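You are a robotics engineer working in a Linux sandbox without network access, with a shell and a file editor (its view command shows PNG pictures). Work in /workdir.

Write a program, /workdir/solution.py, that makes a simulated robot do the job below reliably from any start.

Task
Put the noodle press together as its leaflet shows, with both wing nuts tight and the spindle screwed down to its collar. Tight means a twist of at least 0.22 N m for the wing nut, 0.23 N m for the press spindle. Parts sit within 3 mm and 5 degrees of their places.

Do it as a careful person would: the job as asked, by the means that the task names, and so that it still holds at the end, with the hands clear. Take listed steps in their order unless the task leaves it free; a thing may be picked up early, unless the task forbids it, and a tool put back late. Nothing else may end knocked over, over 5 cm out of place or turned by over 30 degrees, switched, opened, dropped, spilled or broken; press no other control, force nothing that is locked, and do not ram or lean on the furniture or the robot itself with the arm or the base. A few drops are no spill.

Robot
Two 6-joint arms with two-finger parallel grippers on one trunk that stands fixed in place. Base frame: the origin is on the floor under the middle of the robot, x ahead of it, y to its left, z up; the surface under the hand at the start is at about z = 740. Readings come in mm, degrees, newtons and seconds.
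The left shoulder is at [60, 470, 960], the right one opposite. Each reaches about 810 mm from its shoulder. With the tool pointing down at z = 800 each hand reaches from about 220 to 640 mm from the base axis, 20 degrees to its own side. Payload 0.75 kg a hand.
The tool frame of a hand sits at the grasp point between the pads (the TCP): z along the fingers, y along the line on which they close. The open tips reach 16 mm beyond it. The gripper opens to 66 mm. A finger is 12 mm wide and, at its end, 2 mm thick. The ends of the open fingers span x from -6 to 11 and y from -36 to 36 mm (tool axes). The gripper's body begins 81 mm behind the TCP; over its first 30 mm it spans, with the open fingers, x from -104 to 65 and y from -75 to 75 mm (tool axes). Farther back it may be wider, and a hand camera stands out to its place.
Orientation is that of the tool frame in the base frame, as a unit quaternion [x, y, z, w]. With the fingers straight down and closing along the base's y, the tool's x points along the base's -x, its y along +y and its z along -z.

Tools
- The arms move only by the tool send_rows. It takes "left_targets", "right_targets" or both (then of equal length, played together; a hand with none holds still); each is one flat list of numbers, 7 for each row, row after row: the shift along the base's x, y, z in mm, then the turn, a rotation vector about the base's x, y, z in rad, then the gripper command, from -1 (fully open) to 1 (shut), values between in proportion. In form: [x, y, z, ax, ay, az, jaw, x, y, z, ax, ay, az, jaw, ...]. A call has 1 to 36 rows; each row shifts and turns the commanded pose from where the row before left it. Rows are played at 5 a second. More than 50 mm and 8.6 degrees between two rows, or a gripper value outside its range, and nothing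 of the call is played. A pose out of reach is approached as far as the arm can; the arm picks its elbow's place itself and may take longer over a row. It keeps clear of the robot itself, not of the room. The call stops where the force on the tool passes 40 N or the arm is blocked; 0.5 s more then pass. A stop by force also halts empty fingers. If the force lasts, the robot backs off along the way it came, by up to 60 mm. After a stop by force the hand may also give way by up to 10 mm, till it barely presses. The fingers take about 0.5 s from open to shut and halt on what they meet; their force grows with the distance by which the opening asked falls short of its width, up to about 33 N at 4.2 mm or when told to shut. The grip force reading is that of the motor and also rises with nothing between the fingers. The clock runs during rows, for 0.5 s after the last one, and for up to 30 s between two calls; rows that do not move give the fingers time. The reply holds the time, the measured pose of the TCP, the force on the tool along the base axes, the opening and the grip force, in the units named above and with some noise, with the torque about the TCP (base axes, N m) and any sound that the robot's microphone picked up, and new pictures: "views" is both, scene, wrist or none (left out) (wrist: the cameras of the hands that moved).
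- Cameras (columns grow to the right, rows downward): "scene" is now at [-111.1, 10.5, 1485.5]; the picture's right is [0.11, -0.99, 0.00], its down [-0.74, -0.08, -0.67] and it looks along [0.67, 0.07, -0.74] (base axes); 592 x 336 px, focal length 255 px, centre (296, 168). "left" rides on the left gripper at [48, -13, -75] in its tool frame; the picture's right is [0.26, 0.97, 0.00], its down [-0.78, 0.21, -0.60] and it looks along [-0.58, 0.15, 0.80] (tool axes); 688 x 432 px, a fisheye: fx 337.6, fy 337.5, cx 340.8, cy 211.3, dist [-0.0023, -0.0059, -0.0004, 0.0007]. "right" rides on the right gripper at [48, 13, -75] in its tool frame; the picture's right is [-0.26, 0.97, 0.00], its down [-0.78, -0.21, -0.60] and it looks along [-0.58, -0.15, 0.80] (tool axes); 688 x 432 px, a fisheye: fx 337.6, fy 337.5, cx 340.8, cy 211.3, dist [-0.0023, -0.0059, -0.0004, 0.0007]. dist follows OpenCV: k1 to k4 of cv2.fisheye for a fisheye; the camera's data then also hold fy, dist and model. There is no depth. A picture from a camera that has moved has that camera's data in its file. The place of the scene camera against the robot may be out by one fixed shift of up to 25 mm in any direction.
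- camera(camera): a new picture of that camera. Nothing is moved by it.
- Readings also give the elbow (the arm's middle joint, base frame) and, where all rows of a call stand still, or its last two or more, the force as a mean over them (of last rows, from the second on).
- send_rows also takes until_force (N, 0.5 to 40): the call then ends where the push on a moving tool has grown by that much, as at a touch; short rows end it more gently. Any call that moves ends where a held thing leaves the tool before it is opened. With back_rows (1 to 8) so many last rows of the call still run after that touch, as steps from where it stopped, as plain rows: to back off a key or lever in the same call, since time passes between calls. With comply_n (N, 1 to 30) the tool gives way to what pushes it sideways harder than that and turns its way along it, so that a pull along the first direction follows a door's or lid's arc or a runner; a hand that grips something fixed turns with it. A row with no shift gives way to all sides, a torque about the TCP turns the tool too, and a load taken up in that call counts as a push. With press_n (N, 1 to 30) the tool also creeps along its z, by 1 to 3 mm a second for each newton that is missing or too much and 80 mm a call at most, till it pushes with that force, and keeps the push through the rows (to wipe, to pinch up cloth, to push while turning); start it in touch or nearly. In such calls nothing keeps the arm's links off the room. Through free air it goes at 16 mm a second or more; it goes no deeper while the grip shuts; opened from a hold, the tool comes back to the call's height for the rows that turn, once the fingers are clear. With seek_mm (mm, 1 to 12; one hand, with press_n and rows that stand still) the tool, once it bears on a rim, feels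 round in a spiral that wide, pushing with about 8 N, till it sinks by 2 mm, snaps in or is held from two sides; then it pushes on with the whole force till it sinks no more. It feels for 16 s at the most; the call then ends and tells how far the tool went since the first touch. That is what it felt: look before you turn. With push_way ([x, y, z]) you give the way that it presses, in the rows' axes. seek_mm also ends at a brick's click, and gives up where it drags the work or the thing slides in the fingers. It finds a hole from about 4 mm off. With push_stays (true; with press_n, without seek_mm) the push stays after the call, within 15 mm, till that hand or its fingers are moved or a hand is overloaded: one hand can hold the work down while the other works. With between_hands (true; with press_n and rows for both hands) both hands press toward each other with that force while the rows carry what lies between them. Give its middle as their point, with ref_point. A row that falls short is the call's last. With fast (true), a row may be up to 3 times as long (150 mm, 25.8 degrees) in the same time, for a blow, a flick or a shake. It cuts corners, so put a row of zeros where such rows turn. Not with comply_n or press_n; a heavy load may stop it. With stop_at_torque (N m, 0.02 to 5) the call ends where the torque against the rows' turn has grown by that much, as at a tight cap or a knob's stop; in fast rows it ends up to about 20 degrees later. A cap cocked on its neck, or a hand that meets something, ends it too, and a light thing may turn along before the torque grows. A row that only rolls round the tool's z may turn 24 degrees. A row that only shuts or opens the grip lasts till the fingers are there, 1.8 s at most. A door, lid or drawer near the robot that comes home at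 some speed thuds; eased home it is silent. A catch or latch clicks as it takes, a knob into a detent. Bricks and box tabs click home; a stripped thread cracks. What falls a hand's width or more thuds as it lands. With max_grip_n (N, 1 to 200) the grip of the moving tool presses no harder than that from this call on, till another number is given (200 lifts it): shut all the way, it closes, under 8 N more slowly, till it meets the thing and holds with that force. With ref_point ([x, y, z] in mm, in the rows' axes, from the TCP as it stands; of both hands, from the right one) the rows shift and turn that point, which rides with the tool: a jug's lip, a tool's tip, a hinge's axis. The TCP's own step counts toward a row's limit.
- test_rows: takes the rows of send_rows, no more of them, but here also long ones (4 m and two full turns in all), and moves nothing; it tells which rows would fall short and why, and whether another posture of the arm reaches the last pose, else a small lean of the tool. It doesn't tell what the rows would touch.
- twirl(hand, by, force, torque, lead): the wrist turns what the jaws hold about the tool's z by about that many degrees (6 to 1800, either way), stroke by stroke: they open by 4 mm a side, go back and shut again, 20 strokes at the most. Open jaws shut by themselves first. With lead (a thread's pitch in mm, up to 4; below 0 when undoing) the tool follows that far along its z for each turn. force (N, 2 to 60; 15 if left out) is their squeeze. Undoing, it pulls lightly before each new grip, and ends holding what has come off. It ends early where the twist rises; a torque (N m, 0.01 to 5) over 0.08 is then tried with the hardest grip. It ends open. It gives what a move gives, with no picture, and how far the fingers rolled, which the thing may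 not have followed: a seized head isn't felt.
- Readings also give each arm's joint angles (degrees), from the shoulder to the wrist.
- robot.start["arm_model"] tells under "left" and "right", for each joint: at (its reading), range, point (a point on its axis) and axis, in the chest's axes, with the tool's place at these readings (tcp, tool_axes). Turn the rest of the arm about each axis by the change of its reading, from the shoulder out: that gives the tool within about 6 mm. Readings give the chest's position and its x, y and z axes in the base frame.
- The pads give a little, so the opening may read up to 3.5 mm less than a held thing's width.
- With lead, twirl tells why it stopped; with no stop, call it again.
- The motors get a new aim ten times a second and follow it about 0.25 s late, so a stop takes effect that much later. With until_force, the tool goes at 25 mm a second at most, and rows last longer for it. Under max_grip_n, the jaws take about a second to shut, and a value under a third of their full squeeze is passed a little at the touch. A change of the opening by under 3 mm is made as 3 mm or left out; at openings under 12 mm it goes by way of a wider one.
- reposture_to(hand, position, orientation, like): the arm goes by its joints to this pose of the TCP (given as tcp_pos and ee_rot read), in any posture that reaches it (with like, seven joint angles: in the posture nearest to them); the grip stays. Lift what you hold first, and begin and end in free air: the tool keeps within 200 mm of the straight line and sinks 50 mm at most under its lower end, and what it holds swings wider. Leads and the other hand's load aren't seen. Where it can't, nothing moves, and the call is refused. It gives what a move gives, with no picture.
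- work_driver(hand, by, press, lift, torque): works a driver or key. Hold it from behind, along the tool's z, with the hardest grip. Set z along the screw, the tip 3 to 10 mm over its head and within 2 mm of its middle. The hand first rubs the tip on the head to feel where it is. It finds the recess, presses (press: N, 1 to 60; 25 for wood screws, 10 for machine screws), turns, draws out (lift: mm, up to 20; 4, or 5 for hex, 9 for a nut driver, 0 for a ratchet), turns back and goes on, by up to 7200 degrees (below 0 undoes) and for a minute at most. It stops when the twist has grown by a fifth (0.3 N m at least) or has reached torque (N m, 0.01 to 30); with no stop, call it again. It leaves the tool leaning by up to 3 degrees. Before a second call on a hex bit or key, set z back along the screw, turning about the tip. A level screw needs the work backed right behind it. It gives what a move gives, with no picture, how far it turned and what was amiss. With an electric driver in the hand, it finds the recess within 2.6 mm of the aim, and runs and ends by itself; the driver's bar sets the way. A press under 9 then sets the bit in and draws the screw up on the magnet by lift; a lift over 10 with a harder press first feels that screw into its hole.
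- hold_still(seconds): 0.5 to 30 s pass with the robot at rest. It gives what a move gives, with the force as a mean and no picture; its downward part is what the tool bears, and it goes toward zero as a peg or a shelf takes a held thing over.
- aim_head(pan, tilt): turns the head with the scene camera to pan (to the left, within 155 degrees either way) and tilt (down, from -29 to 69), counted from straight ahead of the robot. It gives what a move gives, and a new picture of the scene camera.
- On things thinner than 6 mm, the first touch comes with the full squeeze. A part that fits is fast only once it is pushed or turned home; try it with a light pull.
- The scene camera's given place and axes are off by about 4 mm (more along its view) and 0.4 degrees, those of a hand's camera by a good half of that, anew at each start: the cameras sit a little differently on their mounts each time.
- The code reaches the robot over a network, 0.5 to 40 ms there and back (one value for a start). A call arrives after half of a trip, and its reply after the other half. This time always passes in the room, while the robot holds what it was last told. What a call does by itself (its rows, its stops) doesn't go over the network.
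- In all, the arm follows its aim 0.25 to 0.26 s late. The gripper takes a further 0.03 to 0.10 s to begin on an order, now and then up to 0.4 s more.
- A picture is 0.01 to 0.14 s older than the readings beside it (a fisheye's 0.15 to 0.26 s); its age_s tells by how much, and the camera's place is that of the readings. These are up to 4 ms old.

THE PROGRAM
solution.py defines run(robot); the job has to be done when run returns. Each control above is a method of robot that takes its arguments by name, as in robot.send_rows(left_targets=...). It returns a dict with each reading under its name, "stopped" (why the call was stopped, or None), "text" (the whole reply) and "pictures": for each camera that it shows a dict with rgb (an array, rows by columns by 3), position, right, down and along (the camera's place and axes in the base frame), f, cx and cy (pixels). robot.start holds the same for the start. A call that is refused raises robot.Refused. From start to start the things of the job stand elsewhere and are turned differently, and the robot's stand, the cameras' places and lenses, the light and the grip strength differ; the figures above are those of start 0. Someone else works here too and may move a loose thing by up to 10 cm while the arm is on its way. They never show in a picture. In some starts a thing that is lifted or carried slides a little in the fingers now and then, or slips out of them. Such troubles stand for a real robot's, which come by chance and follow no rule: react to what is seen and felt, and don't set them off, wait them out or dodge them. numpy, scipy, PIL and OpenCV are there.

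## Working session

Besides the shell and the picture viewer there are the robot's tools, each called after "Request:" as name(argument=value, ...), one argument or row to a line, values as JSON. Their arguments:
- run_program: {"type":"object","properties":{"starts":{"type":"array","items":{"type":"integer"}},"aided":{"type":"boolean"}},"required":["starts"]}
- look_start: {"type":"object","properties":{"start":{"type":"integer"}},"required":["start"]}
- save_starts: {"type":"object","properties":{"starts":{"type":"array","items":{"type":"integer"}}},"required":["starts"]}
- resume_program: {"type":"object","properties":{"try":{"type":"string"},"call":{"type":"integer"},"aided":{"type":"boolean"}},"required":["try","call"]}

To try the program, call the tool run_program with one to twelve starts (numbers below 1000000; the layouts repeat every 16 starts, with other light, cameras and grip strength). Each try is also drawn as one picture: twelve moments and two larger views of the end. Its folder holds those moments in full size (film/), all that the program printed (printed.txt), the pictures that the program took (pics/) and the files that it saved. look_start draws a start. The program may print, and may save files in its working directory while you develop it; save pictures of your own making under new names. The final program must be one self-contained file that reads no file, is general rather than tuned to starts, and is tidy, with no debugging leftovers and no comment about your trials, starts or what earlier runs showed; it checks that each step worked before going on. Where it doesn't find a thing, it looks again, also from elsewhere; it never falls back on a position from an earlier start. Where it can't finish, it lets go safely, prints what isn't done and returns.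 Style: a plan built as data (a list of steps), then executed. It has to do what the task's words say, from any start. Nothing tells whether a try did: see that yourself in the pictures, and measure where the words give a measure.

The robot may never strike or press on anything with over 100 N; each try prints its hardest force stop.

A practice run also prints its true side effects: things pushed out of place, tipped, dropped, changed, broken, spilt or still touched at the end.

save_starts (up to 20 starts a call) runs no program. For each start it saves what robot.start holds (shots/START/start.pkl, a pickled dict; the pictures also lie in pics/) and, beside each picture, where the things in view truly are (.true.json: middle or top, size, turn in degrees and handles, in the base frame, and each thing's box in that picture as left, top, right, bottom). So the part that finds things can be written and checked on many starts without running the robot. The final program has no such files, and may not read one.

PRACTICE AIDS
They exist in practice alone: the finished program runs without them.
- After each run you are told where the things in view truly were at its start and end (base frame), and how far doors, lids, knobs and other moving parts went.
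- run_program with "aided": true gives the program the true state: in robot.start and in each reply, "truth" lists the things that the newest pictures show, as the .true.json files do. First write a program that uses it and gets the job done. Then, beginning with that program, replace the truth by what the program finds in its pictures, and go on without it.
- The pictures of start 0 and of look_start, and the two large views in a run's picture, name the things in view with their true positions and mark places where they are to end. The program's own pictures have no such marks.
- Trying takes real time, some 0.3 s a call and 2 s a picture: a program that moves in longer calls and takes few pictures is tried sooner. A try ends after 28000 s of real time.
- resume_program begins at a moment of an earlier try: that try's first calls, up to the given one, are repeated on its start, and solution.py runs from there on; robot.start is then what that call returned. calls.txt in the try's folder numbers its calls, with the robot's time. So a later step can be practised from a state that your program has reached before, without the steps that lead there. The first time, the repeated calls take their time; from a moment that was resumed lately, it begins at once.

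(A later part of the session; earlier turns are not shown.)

View /workdir/runs/026_start4/film.png

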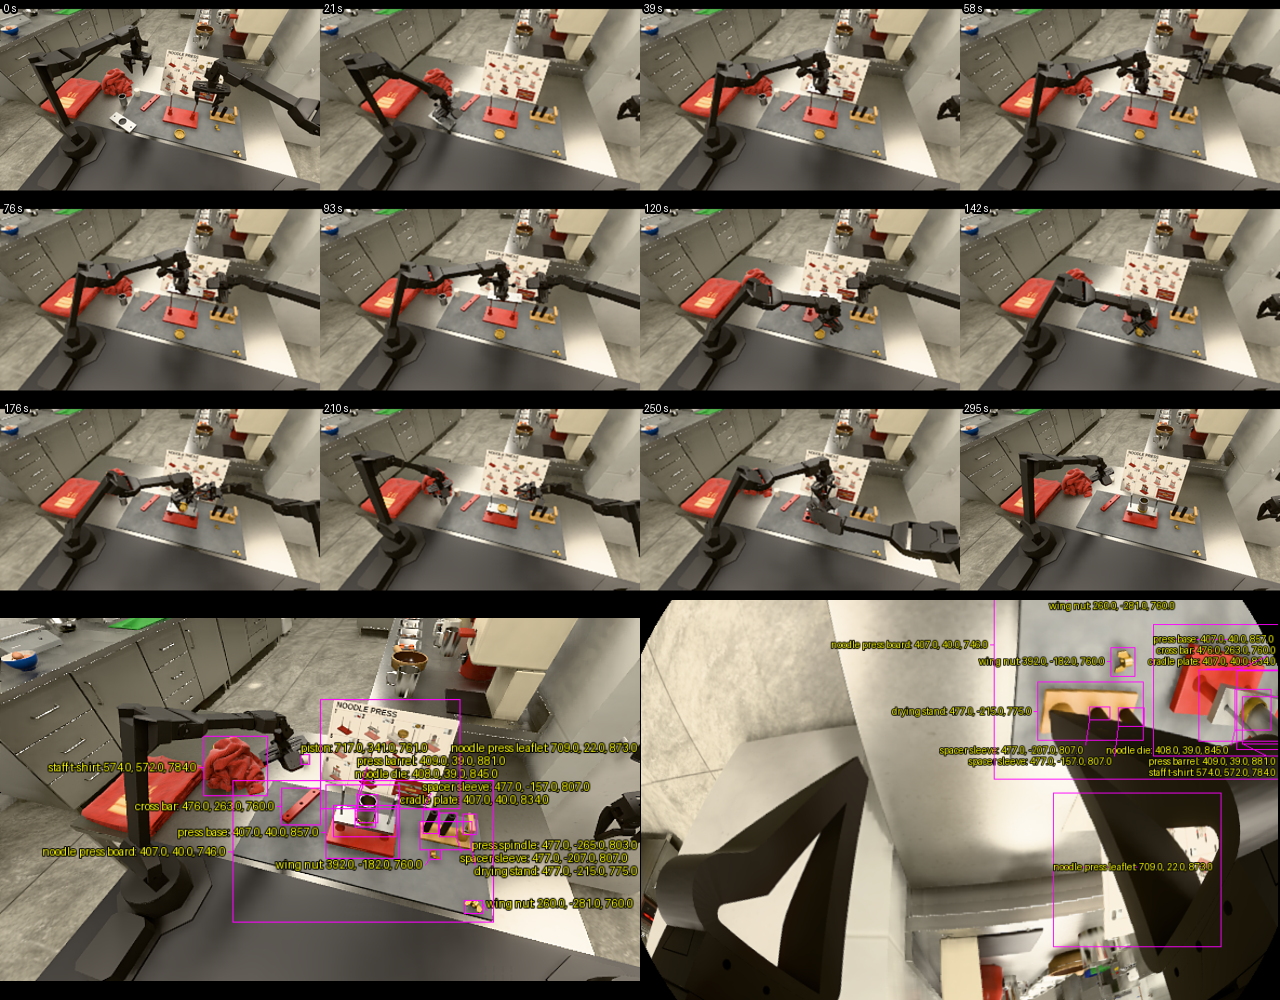

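```bash
cd /workdir && wc -l src/*.py exp/harness.py && ls runs | tail -5
```

```text
   85 src/a_geometry.py
  173 src/b_shapes.py
  100 src/c_kit.py
  286 src/d_vision.py
   74 src/e_arm.py
  102 src/f_belief.py
  115 src/g_room.py
  274 src/h_rig.py
  175 src/i_grasps.py
   19 src/j_layout.py
  259 src/k_steps.py
  110 exp/harness.py
 1772 total
022_start10
023_start10
024_start10
025_start10
026_start4
```

```bash
cd /workdir && cat src/a_geometry.py src/b_shapes.py src/c_kit.py
```

```text
import numpy as np
import cv2
from scipy.spatial import ConvexHull, cKDTree
from scipy.spatial.transform import Rotation

# ------------------------------------------------------------------ geometry
# Lengths are in mm. A pose is a 4 x 4 matrix.
X, Y, Z = np.eye(3)


def unit(v):
    v = np.asarray(v, float)
    return v / np.maximum(np.linalg.norm(v, axis=-1, keepdims=True), 1e-12)


def rot(axis, degrees):
    return Rotation.from_rotvec(unit(axis) * np.radians(degrees)).as_matrix()


def rotvec(R):
    return Rotation.from_matrix(R[:3, :3]).as_rotvec()


def pose(p=(0, 0, 0), R=None):
    T = np.eye(4)
    T[:3, 3] = p
    if R is not None:
        T[:3, :3] = R
    return T


def inv(T):
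    return pose(-T[:3, :3].T @ T[:3, 3], T[:3, :3].T)


def apply(T, points):
    return np.asarray(points, float) @ T[:3, :3].T + T[:3, 3]


def shifted(T, by):
    return pose(by) @ T


def twist(d):
    """The pose of a shift d[:3] and a turn d[3:] (rad)."""
    return pose(d[:3], cv2.Rodrigues(np.array(d[3:6], float))[0])


def untwist(T):
    return np.r_[T[:3, 3], rotvec(T)]


def about(point, R):
    """The motion that turns by R about a point."""
    return pose(point - R @ point, R)


def angle_between(a, b):
    return np.degrees(np.arccos(np.clip(unit(a) @ unit(b), -1, 1)))


def align(a, b):
    """The smallest turn that takes direction a to direction b."""
    axis = np.cross(unit(a), unit(b))
    if np.linalg.norm(axis) < 1e-9:
        axis = np.cross(a, X if abs(unit(a)[0]) < 0.9 else Y)
    return rot(axis, angle_between(a, b))


def yaw_of(v):
    return np.degrees(np.arctan2(v[1], v[0]))


def wrap(degrees, period=360):
    return (degrees + period / 2) % period - period / 2


def cross_matrix(v):
    return np.array([[0, -v[2], v[1]], [v[2], 0, -v[0]], [-v[1], v[0], 0.0]])


def adjoint(T):
    """Takes a small twist in T's own frame to the same motion in T's parent frame."""
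    R = T[:3, :3]
    return np.block([[R, cross_matrix(T[:3, 3]) @ R], [np.zeros((3, 3)), R]])


# -------------------------------------------------------------------- shapes
NOTHING, GREY, RED, YELLOW, BLACK, WHITE = range(6)
SKIN = 0.15  # solids are this much smaller than their edges, so that an edge doesn't hide itself


def cylinder_span(o, d, centre, radius, z0, z1):
    """Where rays o + t d enter and leave a cylinder along z."""
    ox, oy = o[0] - centre[0], o[1] - centre[1]
    a = d[:, 0] ** 2 + d[:, 1] ** 2 + 1e-12
    b = (ox * d[:, 0] + oy * d[:, 1]) / a
    square = b * b - (ox * ox + oy * oy - radius * radius) / a
    half = np.sqrt(np.maximum(square, 0))
    dz = np.where(np.abs(d[:, 2]) < 1e-9, 1e-9, d[:, 2])
    ta, tb = (z0 - o[2]) / dz, (z1 - o[2]) / dz
    enter = np.maximum(-b - half, np.minimum(ta, tb))
    leave = np.minimum(-b + half, np.maximum(ta, tb))
    return enter, np.where(square > 0, leave, -np.inf)


def planes_span(o, d, normals, offsets):
    """Where rays o + t d enter and leave the convex solid normals . p <= offsets."""
    speed = d @ normals.T
    speed = np.where(np.abs(speed) < 1e-9, 1e-9, speed)
    t = (offsets - normals @ o) / speed
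    return np.where(speed < 0, t, -np.inf).max(1), np.where(speed > 0, t, np.inf).min(1)


class Shape:
    """A rigid thing: edge samples to match in pictures, and solids for hiding and for collisions."""

    def __init__(self, spacing=1.0):
        self.spacing = spacing
        self.samples = np.zeros((0, 16))  # point, tangent, length, radius, two face normals, weight, tag
        self.solids = []
        self.corners = np.zeros((0, 3))

    def _add(self, points, tangents, length, radius=0, faces=(0,) * 6, weight=1.0, tag=0):
        block = np.zeros((len(points), 16))
        block[:, :3], block[:, 3:6], block[:, 6], block[:, 7] = points, tangents, length, radius
        block[:, 8:14], block[:, 14], block[:, 15] = faces, weight, tag
        self.samples = np.vstack([self.samples, block])

    def line(self, a, b, radius=0, faces=(0,) * 6, margin=0.6, **how):
        """A straight edge or, with a radius, the two outlines of a rod."""
        a, b = np.array(a, float), np.array(b, float)
        length = np.linalg.norm(b - a)
        n = max(2, int(length / self.spacing))
        points = a + np.linspace(margin, length - margin, n)[:, None] * unit(b - a)
        for side in ([1, -1] if radius else [0]):
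            self._add(points, unit(b - a), length / n, side * radius, faces, **how)

    def ring(self, centre, z, radius, **how):
        n = max(24, int(2 * np.pi * radius / min(self.spacing, 1.0)))
        c, s = np.cos(np.arange(n) * 2 * np.pi / n), np.sin(np.arange(n) * 2 * np.pi / n)
        self._add(np.c_[centre[0] + radius * c, centre[1] + radius * s, np.full(n, z)],
                  np.c_[-s, c, 0 * c], 2 * np.pi * radius / n, **how)

    def _solid(self, kind, data, holes, colour, corners):
        self.solids.append((kind, data, holes, colour))
        self.corners = np.vstack([self.corners, corners])
        self.centre = (self.corners.min(0) + self.corners.max(0)) / 2
        self.radius = np.linalg.norm(self.corners - self.centre, axis=1).max()

    def drum(self, radius, z0, z1, colour, centre=(0, 0), bore=None, rings=(True, True), **how):
        """A cylinder along z; bore is (radius, from, to)."""
        self.line((*centre, z0), (*centre, z1), radius, **how)
        for z, shown in zip((z0, z1), rings):
            if shown:
                self.ring(centre, z, radius, **how)
        holes = []
        if bore:
            holes = [(centre, bore[0], bore[1] - 5 * (bore[1] <= z0), bore[2] + 5 * (bore[2] >= z1))]
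            for z in bore[1:]:
                self.ring(centre, z, bore[0], **how)
        corners = [(centre[0] + radius * np.cos(a), centre[1] + radius * np.sin(a), z)
                   for a in np.arange(8) * np.pi / 4 for z in (z0, z1)]
        self._solid("drum", (centre, radius, z0, z1), holes, colour, corners)

    def box(self, low, high, colour, rounding=0, holes=(), **how):
        """A box; holes are (x, y, radius) and go through it along z."""
        ends = np.array([low, high], float)
        normals, offsets = [*np.eye(3), *-np.eye(3)], [*ends[1], *-ends[0]]
        for k in range(3):
            i, j = (k + 1) % 3, (k + 2) % 3
            for si in (0, 1):
                for sj in (0, 1):
                    ni, nj = np.eye(3)[i] * (2 * si - 1), np.eye(3)[j] * (2 * sj - 1)
                    edge = np.zeros((2, 3))
                    edge[:, i], edge[:, j], edge[:, k] = ends[si, i], ends[sj, j], ends[:, k]
                    self.line(*(edge - rounding * (ni + nj)), rounding, (*ni, *nj), 0.6 + rounding, **how)
                    if rounding:
                        normals.append(unit(ni + nj))
                        offsets.append(normals[-1] @ edge[0] - 0.6 * rounding)
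        for x, y, radius in holes:
            for z in ends[:, 2]:
                self.ring((x, y), z, radius, weight=2.0)
        holes = [((x, y), radius, low[2] - 5, high[2] + 5) for x, y, radius in holes]
        corners = [(x, y, z) for x in ends[:, 0] for y in ends[:, 1] for z in ends[:, 2]]
        self._solid("planes", (np.array(normals), np.array(offsets)), holes, colour, corners)

    def hull(self, points, colour):
        """A convex solid round the points, without edges."""
        planes = np.unique(ConvexHull(points).equations.round(6), axis=0)
        self._solid("planes", (planes[:, :3], -planes[:, 3]), [], colour, points)

    def cast(self, o, d, grow=0.0):
        """Distance to, and colour of, the first solid along each of the rays from o."""
        depth, colour = np.full(len(d), np.inf), np.zeros(len(d), int)
        along = d @ (self.centre - o)
        near = np.flatnonzero(np.sum((self.centre - o) ** 2) - np.maximum(along, 0) ** 2 < (self.radius + grow + 2) ** 2)
        if not len(near):
            return depth, colour
        d, grow = d[near], grow - SKIN
        for kind, data, holes, its_colour in self.solids:
            if kind == "drum":
                enter, leave = cylinder_span(o, d, data[0], data[1] + grow, data[2] - grow, data[3] + grow)
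            else:
                enter, leave = planes_span(o, d, data[0], data[1] + grow)
            for centre, radius, z0, z1 in holes:
                h0, h1 = cylinder_span(o, d, centre, max(radius - grow, 0), z0 + grow, z1 - grow)
                enter = np.where((h0 <= enter) & (enter < h1), h1, enter)
            hit = (enter < leave) & (enter > 0) & (enter < depth[near])
            depth[near[hit]], colour[near[hit]] = enter[hit], its_colour
        return depth, colour

    def distance(self, points):
        """A lower bound of each point's distance to the shape (below 0 inside)."""
        best = np.full(len(points), np.inf)
        for kind, data, _, _ in self.solids:
            if kind == "drum":
                out = np.hypot(points[:, 0] - data[0][0], points[:, 1] - data[0][1]) - data[1]
                up = np.maximum(data[2] - points[:, 2], points[:, 2] - data[3])
                gap = np.where((out > 0) & (up > 0), np.hypot(out, up), np.maximum(out, up))
            else:
                gap = (points @ data[0].T - data[1]).max(1)
            best = np.minimum(best, gap)
        return best

    def surface(self, reach):
        """Points on the surface, so that none of it is farther than about reach from one of them."""
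        low, high = self.corners.min(0), self.corners.max(0)
        grid = np.meshgrid(*(np.arange(a - reach, b + reach, reach / 2.5) for a, b in zip(low, high)))
        points = np.stack(grid, -1).reshape(-1, 3)
        points = points[np.abs(self.distance(points) - reach / 4) < reach / 4]
        for _ in range(4):
            gap = self.distance(points)
            points = points - gap[:, None] * unit(np.array([self.distance(points + 0.01 * a) - gap for a in (X, Y, Z)]).T)
        points = np.vstack([self.corners, points[np.argsort(-np.linalg.norm(points - self.centre, axis=1))]])
        tree, covered, chosen = cKDTree(points), np.zeros(len(points), bool), []
        for k, point in enumerate(points):
            if not covered[k] or k < len(self.corners):
                chosen.append(point)
                covered[tree.query_ball_point(point, reach)] = True
        return np.array(chosen)

    def edges_from(self, eye):
        """The edge samples as seen from a point, hidden ones included."""
        s = self.samples
        curved = np.flatnonzero(s[:, 7])
        if not len(curved):
            return s
        s = s.copy()
        c = s[curved]
        to_eye = eye - c[:, :3]
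        to_eye -= np.sum(to_eye * c[:, 3:6], 1, keepdims=True) * c[:, 3:6]
        lean = np.minimum(np.abs(c[:, 7]) / np.linalg.norm(to_eye, axis=1), 1)[:, None]
        normal = lean * unit(to_eye) + np.sign(c[:, 7:8]) * np.sqrt(1 - lean ** 2) * np.cross(c[:, 3:6], unit(to_eye))
        s[curved, :3] += np.abs(c[:, 7:8]) * normal
        keep = np.ones(len(s), bool)
        keep[curved] = (np.sum(normal * c[:, 8:11], 1) >= 0) & (np.sum(normal * c[:, 11:14], 1) >= 0) & (lean[:, 0] < 1)
        return s[keep]


# ------------------------------------------------------------------- the kit
D = dict(rod=70, plate=18.4, round=3.3, post=75, post_r=10.8, foot_r=15.8, rod_r=3.8, stand_r=2, sock_r=17.8, sock=46,
         hx=34, hy=8, h0=64.5, h1=82, hr=5, col_r=8.7, col0=36, col1=43, neck=5.8, sl_r=10.7, sl_b=5.1,
         cr_hole=4.6, cr_big=24.3, bar_hole=4.5, bar_mid=6, die_r=29, die_b=26.4, die_step=8, die_foot=24, die_floor=8.5,
         ba_r=24.4, ba_b=21.4, pi_r=20.5, pi_seat=7, hub_r=9, hub=12, nut_b=5.1, wing=2, w0=2.6, w1=9.5, w2=21.8, w3=12, w4=15,
         sl1=58, sl2=8, sp=-50, board_r=4)


def make_kit(D):
    K = {}
    s = K["base"] = Shape(2.0)
    s.box((-60, -105, 0), (60, 105, D['plate']), RED, D['round'])
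    for y in (D['rod'], -D['rod']):
        s.drum(D['post_r'], D['plate'] + 6, D['post'], RED, (0, y), rings=(False, True), weight=0.6)
        s.ring((0, y), D['plate'], D['foot_r'], weight=0.6)
        s.drum(D['rod_r'], D['post'], 210, GREY, (0, y), rings=(False, True), tag=1)
    s = K["board"] = Shape(5.0)
    s.box((-170, -370, -12), (170, 370, 0), GREY, D['board_r'], weight=0.5)
    s = K["stand"] = Shape(2.0)
    s.box((-35, -75, 0), (35, 75, 10), YELLOW, D['stand_r'])
    s.drum(D['sock_r'], 10, D['sock'], YELLOW, (0, D['sp']), weight=0.6)
    s = K["spindle"] = Shape()
    s.box((-D['hy'], -D['hx'], D['h0']), (D['hy'], D['hx'], D['h1']), YELLOW, D['hr'])
    s.drum(D['col_r'], D['col0'], D['col1'], GREY)
    s.drum(D['neck'], 0, D['h0'], GREY, rings=(True, False))
    s = K["sleeve"] = Shape()
    s.drum(D['sl_r'], 0, 90, BLACK, bore=(D['sl_b'], 0, 90))
    s = K["cradle"] = Shape()
    s.box((-31, -88, 0), (31, 88, 14), GREY, holes=[(0, D['rod'], D['cr_hole']), (0, -D['rod'], D['cr_hole']), (0, 0, D['cr_big'])])
    s = K["bar"] = Shape()
    s.box((-16, -88, 0), (16, 88, 16), RED, holes=[(0, D['rod'], D['bar_hole']), (0, -D['rod'], D['bar_hole']), (0, 0, D['bar_mid'])])
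    s = K["die"] = Shape()
    s.drum(D['die_foot'], 0, D['die_step'], YELLOW, rings=(True, False))
    s.drum(D['die_r'], D['die_step'], 24, YELLOW, bore=(D['die_b'], D['die_floor'], 24))
    s = K["barrel"] = Shape()
    s.drum(D['ba_r'], 0, 75, GREY, bore=(D['ba_b'], 0, 75))
    s = K["piston"] = Shape()
    s.drum(D['pi_r'], 0, 58, WHITE)
    s.ring((0, 0), 58, D['pi_seat'], weight=0.5)
    s = K["nut"] = Shape(0.7)
    s.drum(D['hub_r'], 0, D['hub'], YELLOW, bore=(D['nut_b'], 0, D['hub']))
    outline = np.array([(D['hub_r'] - 0.3, D['w0']), (20, D['w1']), (20, D['w2']), (D['w3'], D['w2']), (D['hub_r'] - 0.3, D['w4'])])
    for side in (1, -1):
        faces = [np.c_[side * outline[:, 0], np.full(5, y), outline[:, 1]] for y in (D['wing'], -D['wing'])]
        s.hull(np.vstack(faces), YELLOW)
        for face in faces:
            for a, b in zip(face, face[1:]):
                s.line(a, b)
        for a, b in zip(faces[0][1:4], faces[1][1:4]):
            s.line(a, b)
    return K


KIT = make_kit(D)


def kind_of(name):
    return name.split()[0]


def shape_of(name):
    return KIT[kind_of(name)]


def finger_shape(side):
    """A finger, with the inner edge of its tip in the plane y = 0 of the tool frame."""
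    shape, mirror = Shape(0.5), np.array([1, side, 1])
    tip = np.array([(-1.34, 0, 16.3), (8.35, 0, 16.4), (8.35, 2.3, 16.4), (-1.34, 2.3, 16.3)]) * mirror
    knuckle = np.array([(-21.5, 5.6, -39), (19.7, 5.6, -39), (19.7, 25.6, -39), (-21.5, 22, -39)]) * mirror
    shape.hull(np.vstack([tip, knuckle]), BLACK)
    shape.hull(np.array([(x, y, z) for x in (-22, 25) for y, z in ((4, -39), (30, -39), (0, -81), (35, -81))]) * mirror, BLACK)
    shape.line(tip[0], tip[1], margin=1.5)
    for corner, share in ((0, 0.83), (2, 0.48)):
        shape.line(tip[corner], tip[corner] + share * (knuckle[corner] - tip[corner]), margin=1.5)
    return shape


FINGERS = {side: finger_shape(side) for side in (1, -1)}


def palm_shape():
    """The gripper's body in the tool frame: rail, motor, the tall block on its back, and the camera."""
    shape = Shape(4.0)
    for low, high in (((-28, -75, -115), (25, 75, -81)), ((-30, -32, -220), (28, 32, -115)),
                      ((-60, -15, -135), (-28, 15, -108)), ((25, -21, -100), (62, 21, -70))):
        shape.box(low, high, BLACK)
    shape.hull(np.array([(x, y, z) for x, z in ((-104, -86), (-55, -108), (-55, -135), (-104, -135)) for y in (-23, 23)]), BLACK)
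    return shape


def block(low, high):
    shape = Shape(20.0)
    shape.box(low, high, BLACK)
    return shape


PALM = palm_shape()
LINK = block((-28, -28, -20), (28, 28, 300))
```

```bash
cd /workdir && cat src/d_vision.py src/e_arm.py src/f_belief.py
```

```text
# -------------------------------------------------------------------- vision
def ramp(x, low, high):
    return np.clip((x - low) / (high - low), 0, 1)


def sample(image, uv):
    """The image's values at an array of (column, row) places."""
    flat = np.ascontiguousarray(uv.reshape(-1, uv.shape[-2], 2), np.float32)
    values = cv2.remap(image, flat, None, cv2.INTER_LINEAR, borderMode=cv2.BORDER_REPLICATE)
    return values.reshape(uv.shape[:-1] + image.shape[2:])


def edge_field(rgb):
    """Edge strength (0 to 1) times the cosine and sine of twice the edge's angle."""
    gx, gy = (cv2.Sobel(rgb, cv2.CV_32F, *order, scale=1 / 8) for order in ((1, 0), (0, 1)))
    xx, yy, xy = (gx * gx).mean(2), (gy * gy).mean(2), (gx * gy).mean(2)
    field = cv2.GaussianBlur(np.dstack([xx - yy, 2 * xy]), (0, 0), 0.8)
    return field / (cv2.GaussianBlur(xx + yy, (0, 0), 0.8)[..., None] + 25)


class View:
    """A picture, its lens, and the pose of its camera."""

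    def __init__(self, picture):
        self.rgb = cv2.GaussianBlur(np.asarray(picture["rgb"], np.float32), (0, 0), 0.6)
        self.size = np.array(self.rgb.shape[1::-1])
        self.focal = np.array([picture["f"], picture.get("fy", picture["f"])], float)
        self.middle = np.array([picture["cx"], picture["cy"]], float)
        self.dist = picture["dist"] if picture.get("model") == "fisheye" else None
        axes = np.array([picture["right"], picture["down"], picture["along"]]).T
        self.pose = pose(picture["position"], Rotation.from_matrix(axes).as_matrix())
        self.blockers = []  # (shape, pose, margin) of robot parts in the picture
        self._cache = {}

    def _bend(self, theta):
        t = theta * theta
        return 1 + t * (self.dist[0] + t * (self.dist[1] + t * (self.dist[2] + t * self.dist[3])))

    def project(self, points):
        p = (points - self.pose[:3, 3]) @ self.pose[:3, :3]
        if self.dist is None:
            return p[..., :2] / np.maximum(p[..., 2:], 1e-3) * self.focal + self.middle
        r = np.hypot(p[..., 0], p[..., 1]) + 1e-9
        theta = np.arctan2(r, p[..., 2])
        return p[..., :2] * (theta * self._bend(np.minimum(theta, 1.4)) / r)[..., None] * self.focal + self.middle

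    def rays(self, uv):
        xy = (uv - self.middle) / self.focal
        if self.dist is None:
            return unit(np.c_[xy, np.ones(len(xy))]) @ self.pose[:3, :3].T
        theta = bent = np.linalg.norm(xy, axis=1)
        for _ in range(3):
            theta = bent / self._bend(theta)
        return np.c_[unit(xy) * np.sin(theta)[:, None], np.cos(theta)] @ self.pose[:3, :3].T

    def inside(self, uv, border=4):
        ok = np.all((uv > border) & (uv < self.size - 1 - border), -1)
        return ok if self.dist is None else ok & (np.linalg.norm(uv - self.middle, axis=-1) < 1.02 * self.focal[0] - border)

    def likeness(self):
        """For each pixel and each colour of the kit, how well they agree (0 to 1)."""
        if "likeness" not in self._cache:
            coarse = self.rgb[::4, ::4].reshape(-1, 3)
            level = coarse.mean(1)
            plain = coarse[(level > 60) & (level < 225) & (np.ptp(coarse, axis=1) < 0.25 * level)]
            cast = np.median(plain / plain.mean(1, keepdims=True), 0) if len(plain) > 200 else np.ones(3)
            r, g, b = cv2.split(cv2.GaussianBlur(self.rgb, (0, 0), 0.7) / cast.astype(np.float32))
            level = np.maximum(r, g) + 20
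            red = ramp((r - np.maximum(g, b)) / level, 0.15, 0.3) * ramp((g - b) / (np.abs(r - b) + 1), 0.45, 0.3)
            yellow = ramp((np.minimum(r, g) - b) / level, 0.12, 0.25) * (1 - red)
            grey = 1 - np.maximum(red, yellow)
            black = ramp(np.maximum(r, g), 110, 55)
            white = grey * ramp(np.minimum(r, b), 70, 150)
            self._cache["likeness"] = np.dstack([np.ones_like(r), grey, red, yellow, black, white]).astype(np.float32)
        return self._cache["likeness"]

    def fields(self, blur):
        """Blurred maps for the coarse search: edge direction, and the slopes of redness and yellowness."""
        if blur not in self._cache:
            if "edges" not in self._cache:
                self._cache["edges"] = edge_field(self.rgb)
            edges = cv2.GaussianBlur(self._cache["edges"], (0, 0), blur) * np.float32(0.7 * np.hypot(blur, 1.5))
            edges /= np.maximum(np.linalg.norm(edges, axis=2, keepdims=True), 1)
            maps = [edges]
            for colour in (RED, YELLOW):
                soft = cv2.GaussianBlur(self.likeness()[..., colour], (0, 0), blur) * np.float32(2.5 * blur / 8)
                maps.append(np.dstack([cv2.Sobel(soft, cv2.CV_32F, 1, 0), cv2.Sobel(soft, cv2.CV_32F, 0, 1)]))
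            self._cache[blur] = maps
        return self._cache[blur]

    def cast(self, bodies, rays):
        """Distance to, and colour of, the first of the (shape, pose) bodies along each ray."""
        depth, colour = np.full(len(rays), np.inf), np.zeros(len(rays), int)
        for shape, T, *margin in bodies:
            t, c = shape.cast(apply(inv(T), self.pose[:3, 3]), rays @ T[:3, :3], *margin)
            colour, depth = np.where(t < depth, c, colour), np.minimum(t, depth)
        return depth, colour


class Edges:
    """The edges of some bodies that a view should show."""

    def __init__(self, view, bodies, others=(), step=3.0):
        self.view = view
        eye = view.pose[:3, 3]
        rows = []
        for k, (shape, T) in enumerate(bodies):
            s = shape.edges_from(apply(inv(T), eye))
            rows.append(np.c_[apply(T, s[:, :3]), s[:, 3:6] @ T[:3, :3].T, s[:, [6, 14, 15]], np.full(len(s), k)])
        s = np.vstack(rows)
        uv = view.project(s[:, :3])
        along = (view.project(s[:, :3] + 0.1 * s[:, 3:6]) - uv) * 10
        pixels = np.minimum(np.linalg.norm(along, axis=1) * s[:, 6], step) * view.inside(uv)
        keep = np.flatnonzero(np.diff(np.floor(np.cumsum(pixels) / step + 1e-6), prepend=0) > 0)
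        s, uv, normal = s[keep], uv[keep], unit(along[keep])[:, ::-1] * (1, -1)
        solid = [*bodies, *others]
        depth = np.linalg.norm(s[:, :3] - eye, axis=1)
        seen = view.cast(solid + view.blockers, unit(s[:, :3] - eye))[0] > depth - 0.3
        s, self.uv, self.normal = s[seen], uv[seen], normal[seen]
        self.points, self.weight, self.tag, self.body = s[:, :3], s[:, 7], s[:, 8].astype(int), s[:, 9].astype(int)
        beside = np.vstack([self.uv - 2 * self.normal, self.uv + 2 * self.normal])
        self.sides = view.cast(solid, view.rays(beside))[1].reshape(2, -1)

    def __len__(self):
        return len(self.points)

    def motion(self, frame):
        """Pixels that each sample moves for a small twist of the bodies in that frame (n x 2 x 6)."""
        axes = frame[:3, :3].T
        moves = [np.broadcast_to(a, self.points.shape) for a in axes]
        moves += [np.cross(a, self.points - frame[:3, 3]) for a in axes]
        steps = np.array([0.01] * 3 + [1e-4] * 3)[:, None, None]
        return ((self.view.project(self.points + np.array(moves) * steps) - self.uv) / steps).transpose(1, 2, 0)

    def coarse_scores(self, shifts, blur):
        """How well the edges match for each of many sets of pixel shifts (m x n x 2)."""
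        edges, *slopes = self.view.fields(blur)
        uv = self.uv + shifts
        nx, ny = self.normal.T
        score = np.sum(sample(edges, uv) * np.c_[nx * nx - ny * ny, 2 * nx * ny].astype(np.float32), 2) @ self.weight
        for colour, slope in zip((RED, YELLOW), slopes):
            rise = (self.sides[1] == colour) * 1.0 - (self.sides[0] == colour)
            k = np.flatnonzero(rise)
            if len(k):
                score += 1.5 * np.sum(sample(slope, uv[:, k]) * self.normal[k], 2) @ (rise * self.weight)[k]
        return score

    def match(self, reach):
        """For each sample, the offset along its normal to the likeliest edge, and that edge's quality (0 to 1)."""
        n = int(np.ceil(reach)) + 3
        offsets = np.arange(-n, n + 1)
        line = self.uv[:, None] + offsets[None, :, None] * self.normal[:, None]
        sideways = self.normal[:, None, ::-1] * (1.5, -1.5)
        left, middle, right = (sample(self.view.rgb, line + k * sideways) for k in (-1, 0, 1))
        colours = (left + middle + right) / 3
        across = np.sqrt(np.mean(np.gradient(colours, axis=1) ** 2, 2))
        along = np.sqrt(np.mean((right - left) ** 2, 2)) / 3
        quality = across ** 2 / (across ** 2 + 12 + 3 * along ** 2)
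        rows, columns = np.arange(len(self))[:, None], np.arange(len(offsets))
        pixel = np.clip(np.rint(line), 0, self.view.size - 1).astype(int)
        likeness = self.view.likeness()[pixel[..., 1], pixel[..., 0]]
        for side, shift in ((0, -2), (1, 2)):
            there, mine, other = np.clip(columns + shift, 0, 2 * n), self.sides[side][:, None], self.sides[1 - side][:, None]
            agrees = likeness[rows, there, mine]
            outline = (mine != other) & ((other == RED) | (other == YELLOW))
            quality *= (0.25 + 0.75 * agrees) * (1 - 0.6 * outline * likeness[rows, there, other])
        peak = np.zeros(across.shape, bool)
        peak[:, 1:-1] = (across[:, 1:-1] >= across[:, :-2]) & (across[:, 1:-1] > across[:, 2:])
        best = np.argmax(quality * peak * across ** 0.15 * np.exp(-0.5 * (offsets / reach) ** 2), 1).clip(1, 2 * n - 1)
        rows = rows[:, 0]
        a, b, c = across[rows, best - 1], across[rows, best], across[rows, best + 1]
        offset = offsets[best] + np.clip(0.5 * (a - c) / np.minimum(a - 2 * b + c, -1e-6), -0.5, 0.5)
        return offset, (quality * peak)[rows, best]


class Fit:
    """Bodies, moved together so that their edges lie on those of one or more views.

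    The motion is twist(spread @ z) in the given frame, with z standard normal beforehand.
    """
    PIXEL_NOISE = 1.5  # well over a sample's own scatter: neighbours share their errors

    def __init__(self, views, bodies, frame, spread, others=(), z=None):
        self.views, self.bodies, self.frame, self.spread, self.others = views, bodies, frame, spread, others
        self.z = np.zeros(spread.shape[1]) if z is None else z
        self.information = np.zeros((len(self.z),) * 2)
        self.support = self.expected = 0.0
        self.hits = np.zeros((0, 4))

    @property
    def motion(self):
        return self.frame @ twist(self.spread @ self.z) @ inv(self.frame)

    @property
    def pose(self):
        return self.motion @ self.bodies[0][1]

    @property
    def share(self):
        """The share of the expected edges that were found."""
        return self.support / (self.expected + 5)

    def edges(self, step=3.0):
        motion = self.motion
        bodies = [(shape, motion @ T) for shape, T in self.bodies]
        found = [Edges(view, bodies, self.others, step) for view in self.views]
        frame = pose(apply(motion, self.frame[:3, 3]), self.frame[:3, :3])
        return [(e, e.motion(frame) @ self.spread) for e in found if len(e)]

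    def refine(self, reaches=(4, 2.5, 1.5)):
        for reach in reaches:
            found = self.edges()
            if not found:
                break
            slope = np.vstack([np.einsum("nk,nkj->nj", e.normal, J) for e, J in found])
            offset, quality = np.hstack([e.match(reach) for e, _ in found])
            weight, body, tag = np.hstack([(e.weight, e.body, e.tag) for e, _ in found])
            change = np.zeros(len(self.z))
            for scale in reach * np.array([1, 0.7, 0.5, 0.4, 0.4]):
                miss = offset - slope @ change
                w = weight * quality / (1 + (miss / scale) ** 2) ** 2 / self.PIXEL_NOISE ** 2
                self.information = slope.T @ (w[:, None] * slope)
                change = np.linalg.solve(self.information + np.eye(len(change)), slope.T @ (w * offset) - self.z)
            self.z = self.z + change
            good = quality * np.exp(-0.5 * (offset - slope @ change) ** 2)
            self.hits = np.c_[good, weight, body, tag]
            self.support, self.expected = good @ weight, weight.sum()
        return self

    def search(self, tries=3):
        """Looks over the whole spread, coarse to fine, and refines the best few places."""
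        found = self.edges()
        if not found:
            return self
        count = sum(len(e) for e, _ in found)
        found = self.edges(3.0 * max(1, count / 220)) or found
        slope = np.vstack([np.einsum("nk,nkj->nj", e.normal, J) for e, J in found])
        metric = slope.T @ slope / len(slope)
        pixels = np.sqrt(np.trace(metric))
        if pixels < 2:
            return self.refine()
        blurs = [b for b in (8, 4, 2) if b <= max(2, pixels / 2.5)]
        random = np.random.default_rng(0)

        def scores(dz, blur):
            total = sum(e.coarse_scores(np.tensordot(dz, J, (1, 2)), blur) for e, J in found)
            return total / len(slope) - 0.004 * np.sum((self.z + dz) ** 2, 1)

        def distinct(dz, score, apart, most):
            chosen = []
            for _ in range(most):
                chosen.append(dz[np.argmax(score)])
                gap = dz - chosen[-1]
                score = np.where(np.sum(gap @ metric * gap, 1) < apart ** 2, -np.inf, score)
                if not np.isfinite(score.max()):
                    break
            return chosen

        dz = 1.3 * random.standard_normal((2000, len(self.z)))
        dz[0] = 0
        seeds = distinct(dz, scores(dz, blurs[0]), 1.2 * blurs[0], tries + 3)
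        for blur in blurs:
            local = np.linalg.cholesky(np.linalg.inv(np.eye(len(self.z)) + 2 * metric / blur ** 2))
            best = []
            for seed in seeds:
                for width in (1.2, 0.6):
                    dz = seed + width * random.standard_normal((120, len(self.z))) @ local.T
                    score = scores(dz, blur)
                    seed = dz[np.argsort(score)[-8:]].mean(0)
                best.append((seed, score.max()))
            seeds = distinct(np.array([b[0] for b in best]), np.array([b[1] for b in best]), blur, len(best))
        fits = [Fit(self.views, self.bodies, self.frame, self.spread, self.others, self.z + seed).refine()
                for seed in seeds[:tries]]
        return max(fits, key=lambda f: f.support - 0.3 * f.expected - 0.5 * f.z @ f.z)

    def covariance(self):
        """Of the twist in the frame."""
        return self.spread @ np.linalg.inv(self.information + np.eye(len(self.z))) @ self.spread.T


def spread_of(mm, degrees):
    """A spread with these standard deviations along and about the three axes."""
    sizes = np.r_[np.broadcast_to(mm, 3), np.radians(np.broadcast_to(degrees, 3))]
    return np.diag(sizes)[:, sizes > 0]


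# ---------------------------------------------------------------- kinematics
HANDS = ("left", "right")
UPPER_ARM, FOREARM, TOOL = np.array([59.5, 0, 300.0]), 300.0, 199.8
JOINT_LOW = np.radians([-175, -104, 2, -175, -105, -175])
JOINT_HIGH = np.radians([175, 70, 178, 175, 126, 175])


def shoulder(hand):
    return np.array([60, 470 if hand == "left" else -470, 960.0])


def turns(axis, angles):
    """Rotation matrices about a base axis (1 for y, 2 for z)."""
    i, j = (axis + 1) % 3, (axis + 2) % 3
    R = np.zeros(np.shape(angles) + (3, 3))
    R[..., axis, axis] = 1
    R[..., i, i] = R[..., j, j] = np.cos(angles)
    R[..., j, i] = np.sin(angles)
    R[..., i, j] = -R[..., j, i]
    return R


def links(hand, q):
    """Poses of the forearm (at the elbow) and of the tool, for joints q (... x 6, rad, base frame's sense)."""
    q = np.asarray(q)
    upper = turns(2, q[..., 0]) @ turns(1, q[..., 1])
    fore = upper @ turns(1, q[..., 2]) @ turns(2, q[..., 3])
    forearm, tool = np.zeros((2,) + q.shape[:-1] + (4, 4))
    forearm[..., :3, :3], forearm[..., :3, 3] = fore, shoulder(hand) + upper @ UPPER_ARM
    tool[..., :3, :3] = fore @ turns(1, q[..., 4]) @ turns(2, q[..., 5])
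    tool[..., :3, 3] = forearm[..., :3, 3] + FOREARM * fore[..., 2] + TOOL * tool[..., :3, 2]
    forearm[..., 3, 3] = tool[..., 3, 3] = 1
    return forearm, tool


def forward(hand, q):
    return links(hand, q)[1]


def inverse(hand, T):
    """Joints for tool poses T, with the wrist bent forward. Out of reach, the elbow comes out straight."""
    w = T[..., :3, 3] - TOOL * T[..., :3, 2] - shoulder(hand)
    out, up = np.hypot(w[..., 0], w[..., 1]), w[..., 2]
    length, crank = np.linalg.norm(UPPER_ARM), np.arctan2(UPPER_ARM[0], UPPER_ARM[2])
    bend = np.arccos(np.clip((out ** 2 + up ** 2 - length ** 2 - FOREARM ** 2) / (2 * length * FOREARM), -1, 1))
    q0 = np.arctan2(w[..., 1], w[..., 0])
    q1 = np.arctan2(out, up) - np.arctan2(FOREARM * np.sin(bend), length + FOREARM * np.cos(bend)) - crank
    q2 = bend + crank
    R = np.swapaxes(turns(2, q0) @ turns(1, q1 + q2), -1, -2) @ T[..., :3, :3]
    return np.stack([q0, q1, q2, np.arctan2(R[..., 1, 2], R[..., 0, 2]), np.arccos(np.clip(R[..., 2, 2], -1, 1)),
                     np.arctan2(R[..., 2, 1], -R[..., 2, 0])], -1)


def difference(A, B):
    """The shift and turn, in base axes, from pose B to pose A."""
    return np.r_[A[:3, 3] - B[:3, 3], rotvec(A[:3, :3] @ B[:3, :3].T)]


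def jacobian(hand, q):
    moved = forward(hand, q + 1e-4 * np.eye(6))
    here = forward(hand, q)
    return np.array([difference(T, here) for T in moved]).T / 1e-4


def read_joints(hand, reply):
    """The joint readings, made finer by the reading of the tool's pose."""
    q = np.radians(np.array(reply[hand + "_joint angles"])[[0, 1, 3, 4, 5, 6]])
    q *= [1, 1, 1, 1, 1, 1] if hand == "right" else [-1, 1, 1, -1, 1, -1]
    read = pose(reply[hand + "_tcp_pos"], Rotation.from_quat(reply[hand + "_ee_rot"]).as_matrix())
    weight = np.r_[[1 / 0.1] * 3, [1 / 0.0007] * 3]
    J = weight[:, None] * jacobian(hand, q)
    return q + np.linalg.solve(J.T @ J + np.eye(6) / 0.0005 ** 2, J.T @ (weight * difference(read, forward(hand, q))))


# --------------------------------------------------------------- calibration
class Belief:
    """A Kalman filter over all that the readings get wrong, and over where the things are.

    For each arm: joint offsets, where its shoulder is, how its camera sits, and the play at the tool.
    For each thing: its pose on its carrier, which is a hand, another thing, or None for the bench.
    """
    PLAY = np.r_[[0.8] * 3, np.radians([0.25] * 3)]

    def __init__(self):
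        self.at, self.x, self.P = {}, np.zeros(0), np.zeros((0, 0))
        self.anchors = {}  # name: (carrier, pivot, pose)
        for hand in HANDS:
            self.reset(hand, "joints", np.diag(np.radians([2.0] * 6)))
            self.reset(hand, "shoulder", spread_of(8, 0.4))
            self.reset(hand, "mount", spread_of((1.4, 1.4, 2.7), 0.25))
            self.reset(hand, "play", np.diag(self.PLAY))
        self.reset("scene", "mount", spread_of(12, 0.4))

    def reset(self, owner, what, spread):
        if (owner, what) not in self.at:
            self.at[owner, what] = slice(len(self.x), len(self.x) + 6)
            self.x, self.P = np.pad(self.x, (0, 6)), np.pad(self.P, (0, 6))
        at = self.at[owner, what]
        self.x[at] = self.P[at, :] = self.P[:, at] = 0
        self.loosen(owner, what, spread)

    def loosen(self, owner, what, spread):
        at = self.at[owner, what]
        self.P[at, at] += spread @ spread.T + 1e-12 * np.eye(6)

    def part(self, owner, what, x=None):
        return (self.x if x is None else x)[self.at[owner, what]]

    def stand(self, hand, x=None):
        """The motion from an arm's own base frame to the world."""
        return pose(shoulder(hand)) @ twist(self.part(hand, "shoulder", x)) @ pose(-shoulder(hand))

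    def links(self, hand, q, x=None):
        forearm, tool = links(hand, q + self.part(hand, "joints", x))
        stand = self.stand(hand, x)
        return stand @ forearm, stand @ tool @ twist(self.part(hand, "play", x))

    def tool(self, hand, q, x=None):
        return self.links(hand, q, x)[1]

    def joints(self, hand, T):
        """The joint readings at which the tool is truly at T."""
        own = inv(self.stand(hand)) @ T @ inv(twist(self.part(hand, "play")))
        return inverse(hand, own) - self.part(hand, "joints")

    def put(self, name, carrier, T, spread, pivot=None):
        """A thing is at T on a carrier. The spread is in the carrier's axes, about the pivot or the thing's middle."""
        self.anchors[name] = carrier, apply(T, shape_of(name).centre) if pivot is None else pivot, T
        self.reset(name, "pose", spread)

    def carrier(self, name):
        return self.anchors[name][0]

    def local(self, name, x=None):
        """A thing's pose on its carrier."""
        _, pivot, T = self.anchors[name]
        return pose(pivot) @ twist(self.part(name, "pose", x)) @ pose(-pivot) @ T

    def moved(self, hand, radians):
        """The play changes as the arm moves."""
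        at, kept = self.at[hand, "play"], np.exp(-0.02 - radians / 0.4)
        self.x[at] *= kept
        self.P[at, :] *= kept
        self.P[:, at] *= kept
        self.loosen(hand, "play", np.diag(self.PLAY * np.sqrt(1 - kept ** 2)))

    def slopes(self, function):
        """How the pose function(x) twists, in its own frame, with each number of the state."""
        here, steps = function(self.x), 1e-5 * np.eye(len(self.x))
        H = np.zeros((6, len(self.x)))
        for at in self.at.values():
            if np.any(function(self.x + steps[at].sum(0)) != here):
                H[:, at] = np.array([untwist(inv(here) @ function(self.x + step)) for step in steps[at]]).T / 1e-5
        return H

    def doubt(self, function):
        H = self.slopes(function)
        return H @ self.P @ H.T

    def observe(self, function, measure):
        """Takes in a camera's measurement of the pose function(x) of a frame, as seen from that camera.

        measure(spread) gives a Fit in that frame, or None. Apparent size tells little about depth.
        """
        H = self.slopes(function)
        depth = np.r_[0.008 * inv(function(self.x))[:3, 3], 0, 0, 0]
        prior = H @ self.P @ H.T + np.diag(np.r_[[0.12] * 3, np.radians([0.08] * 3)] ** 2) + np.outer(depth, depth)
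        fit = measure(np.linalg.cholesky(prior))
        if fit is not None:
            gain = self.P @ H.T @ np.linalg.inv(prior)
            self.x = self.x + gain @ fit.spread @ fit.z
            self.P = self.P - gain @ (prior - fit.covariance()) @ gain.T
            self.P = (self.P + self.P.T) / 2
        return fit
```

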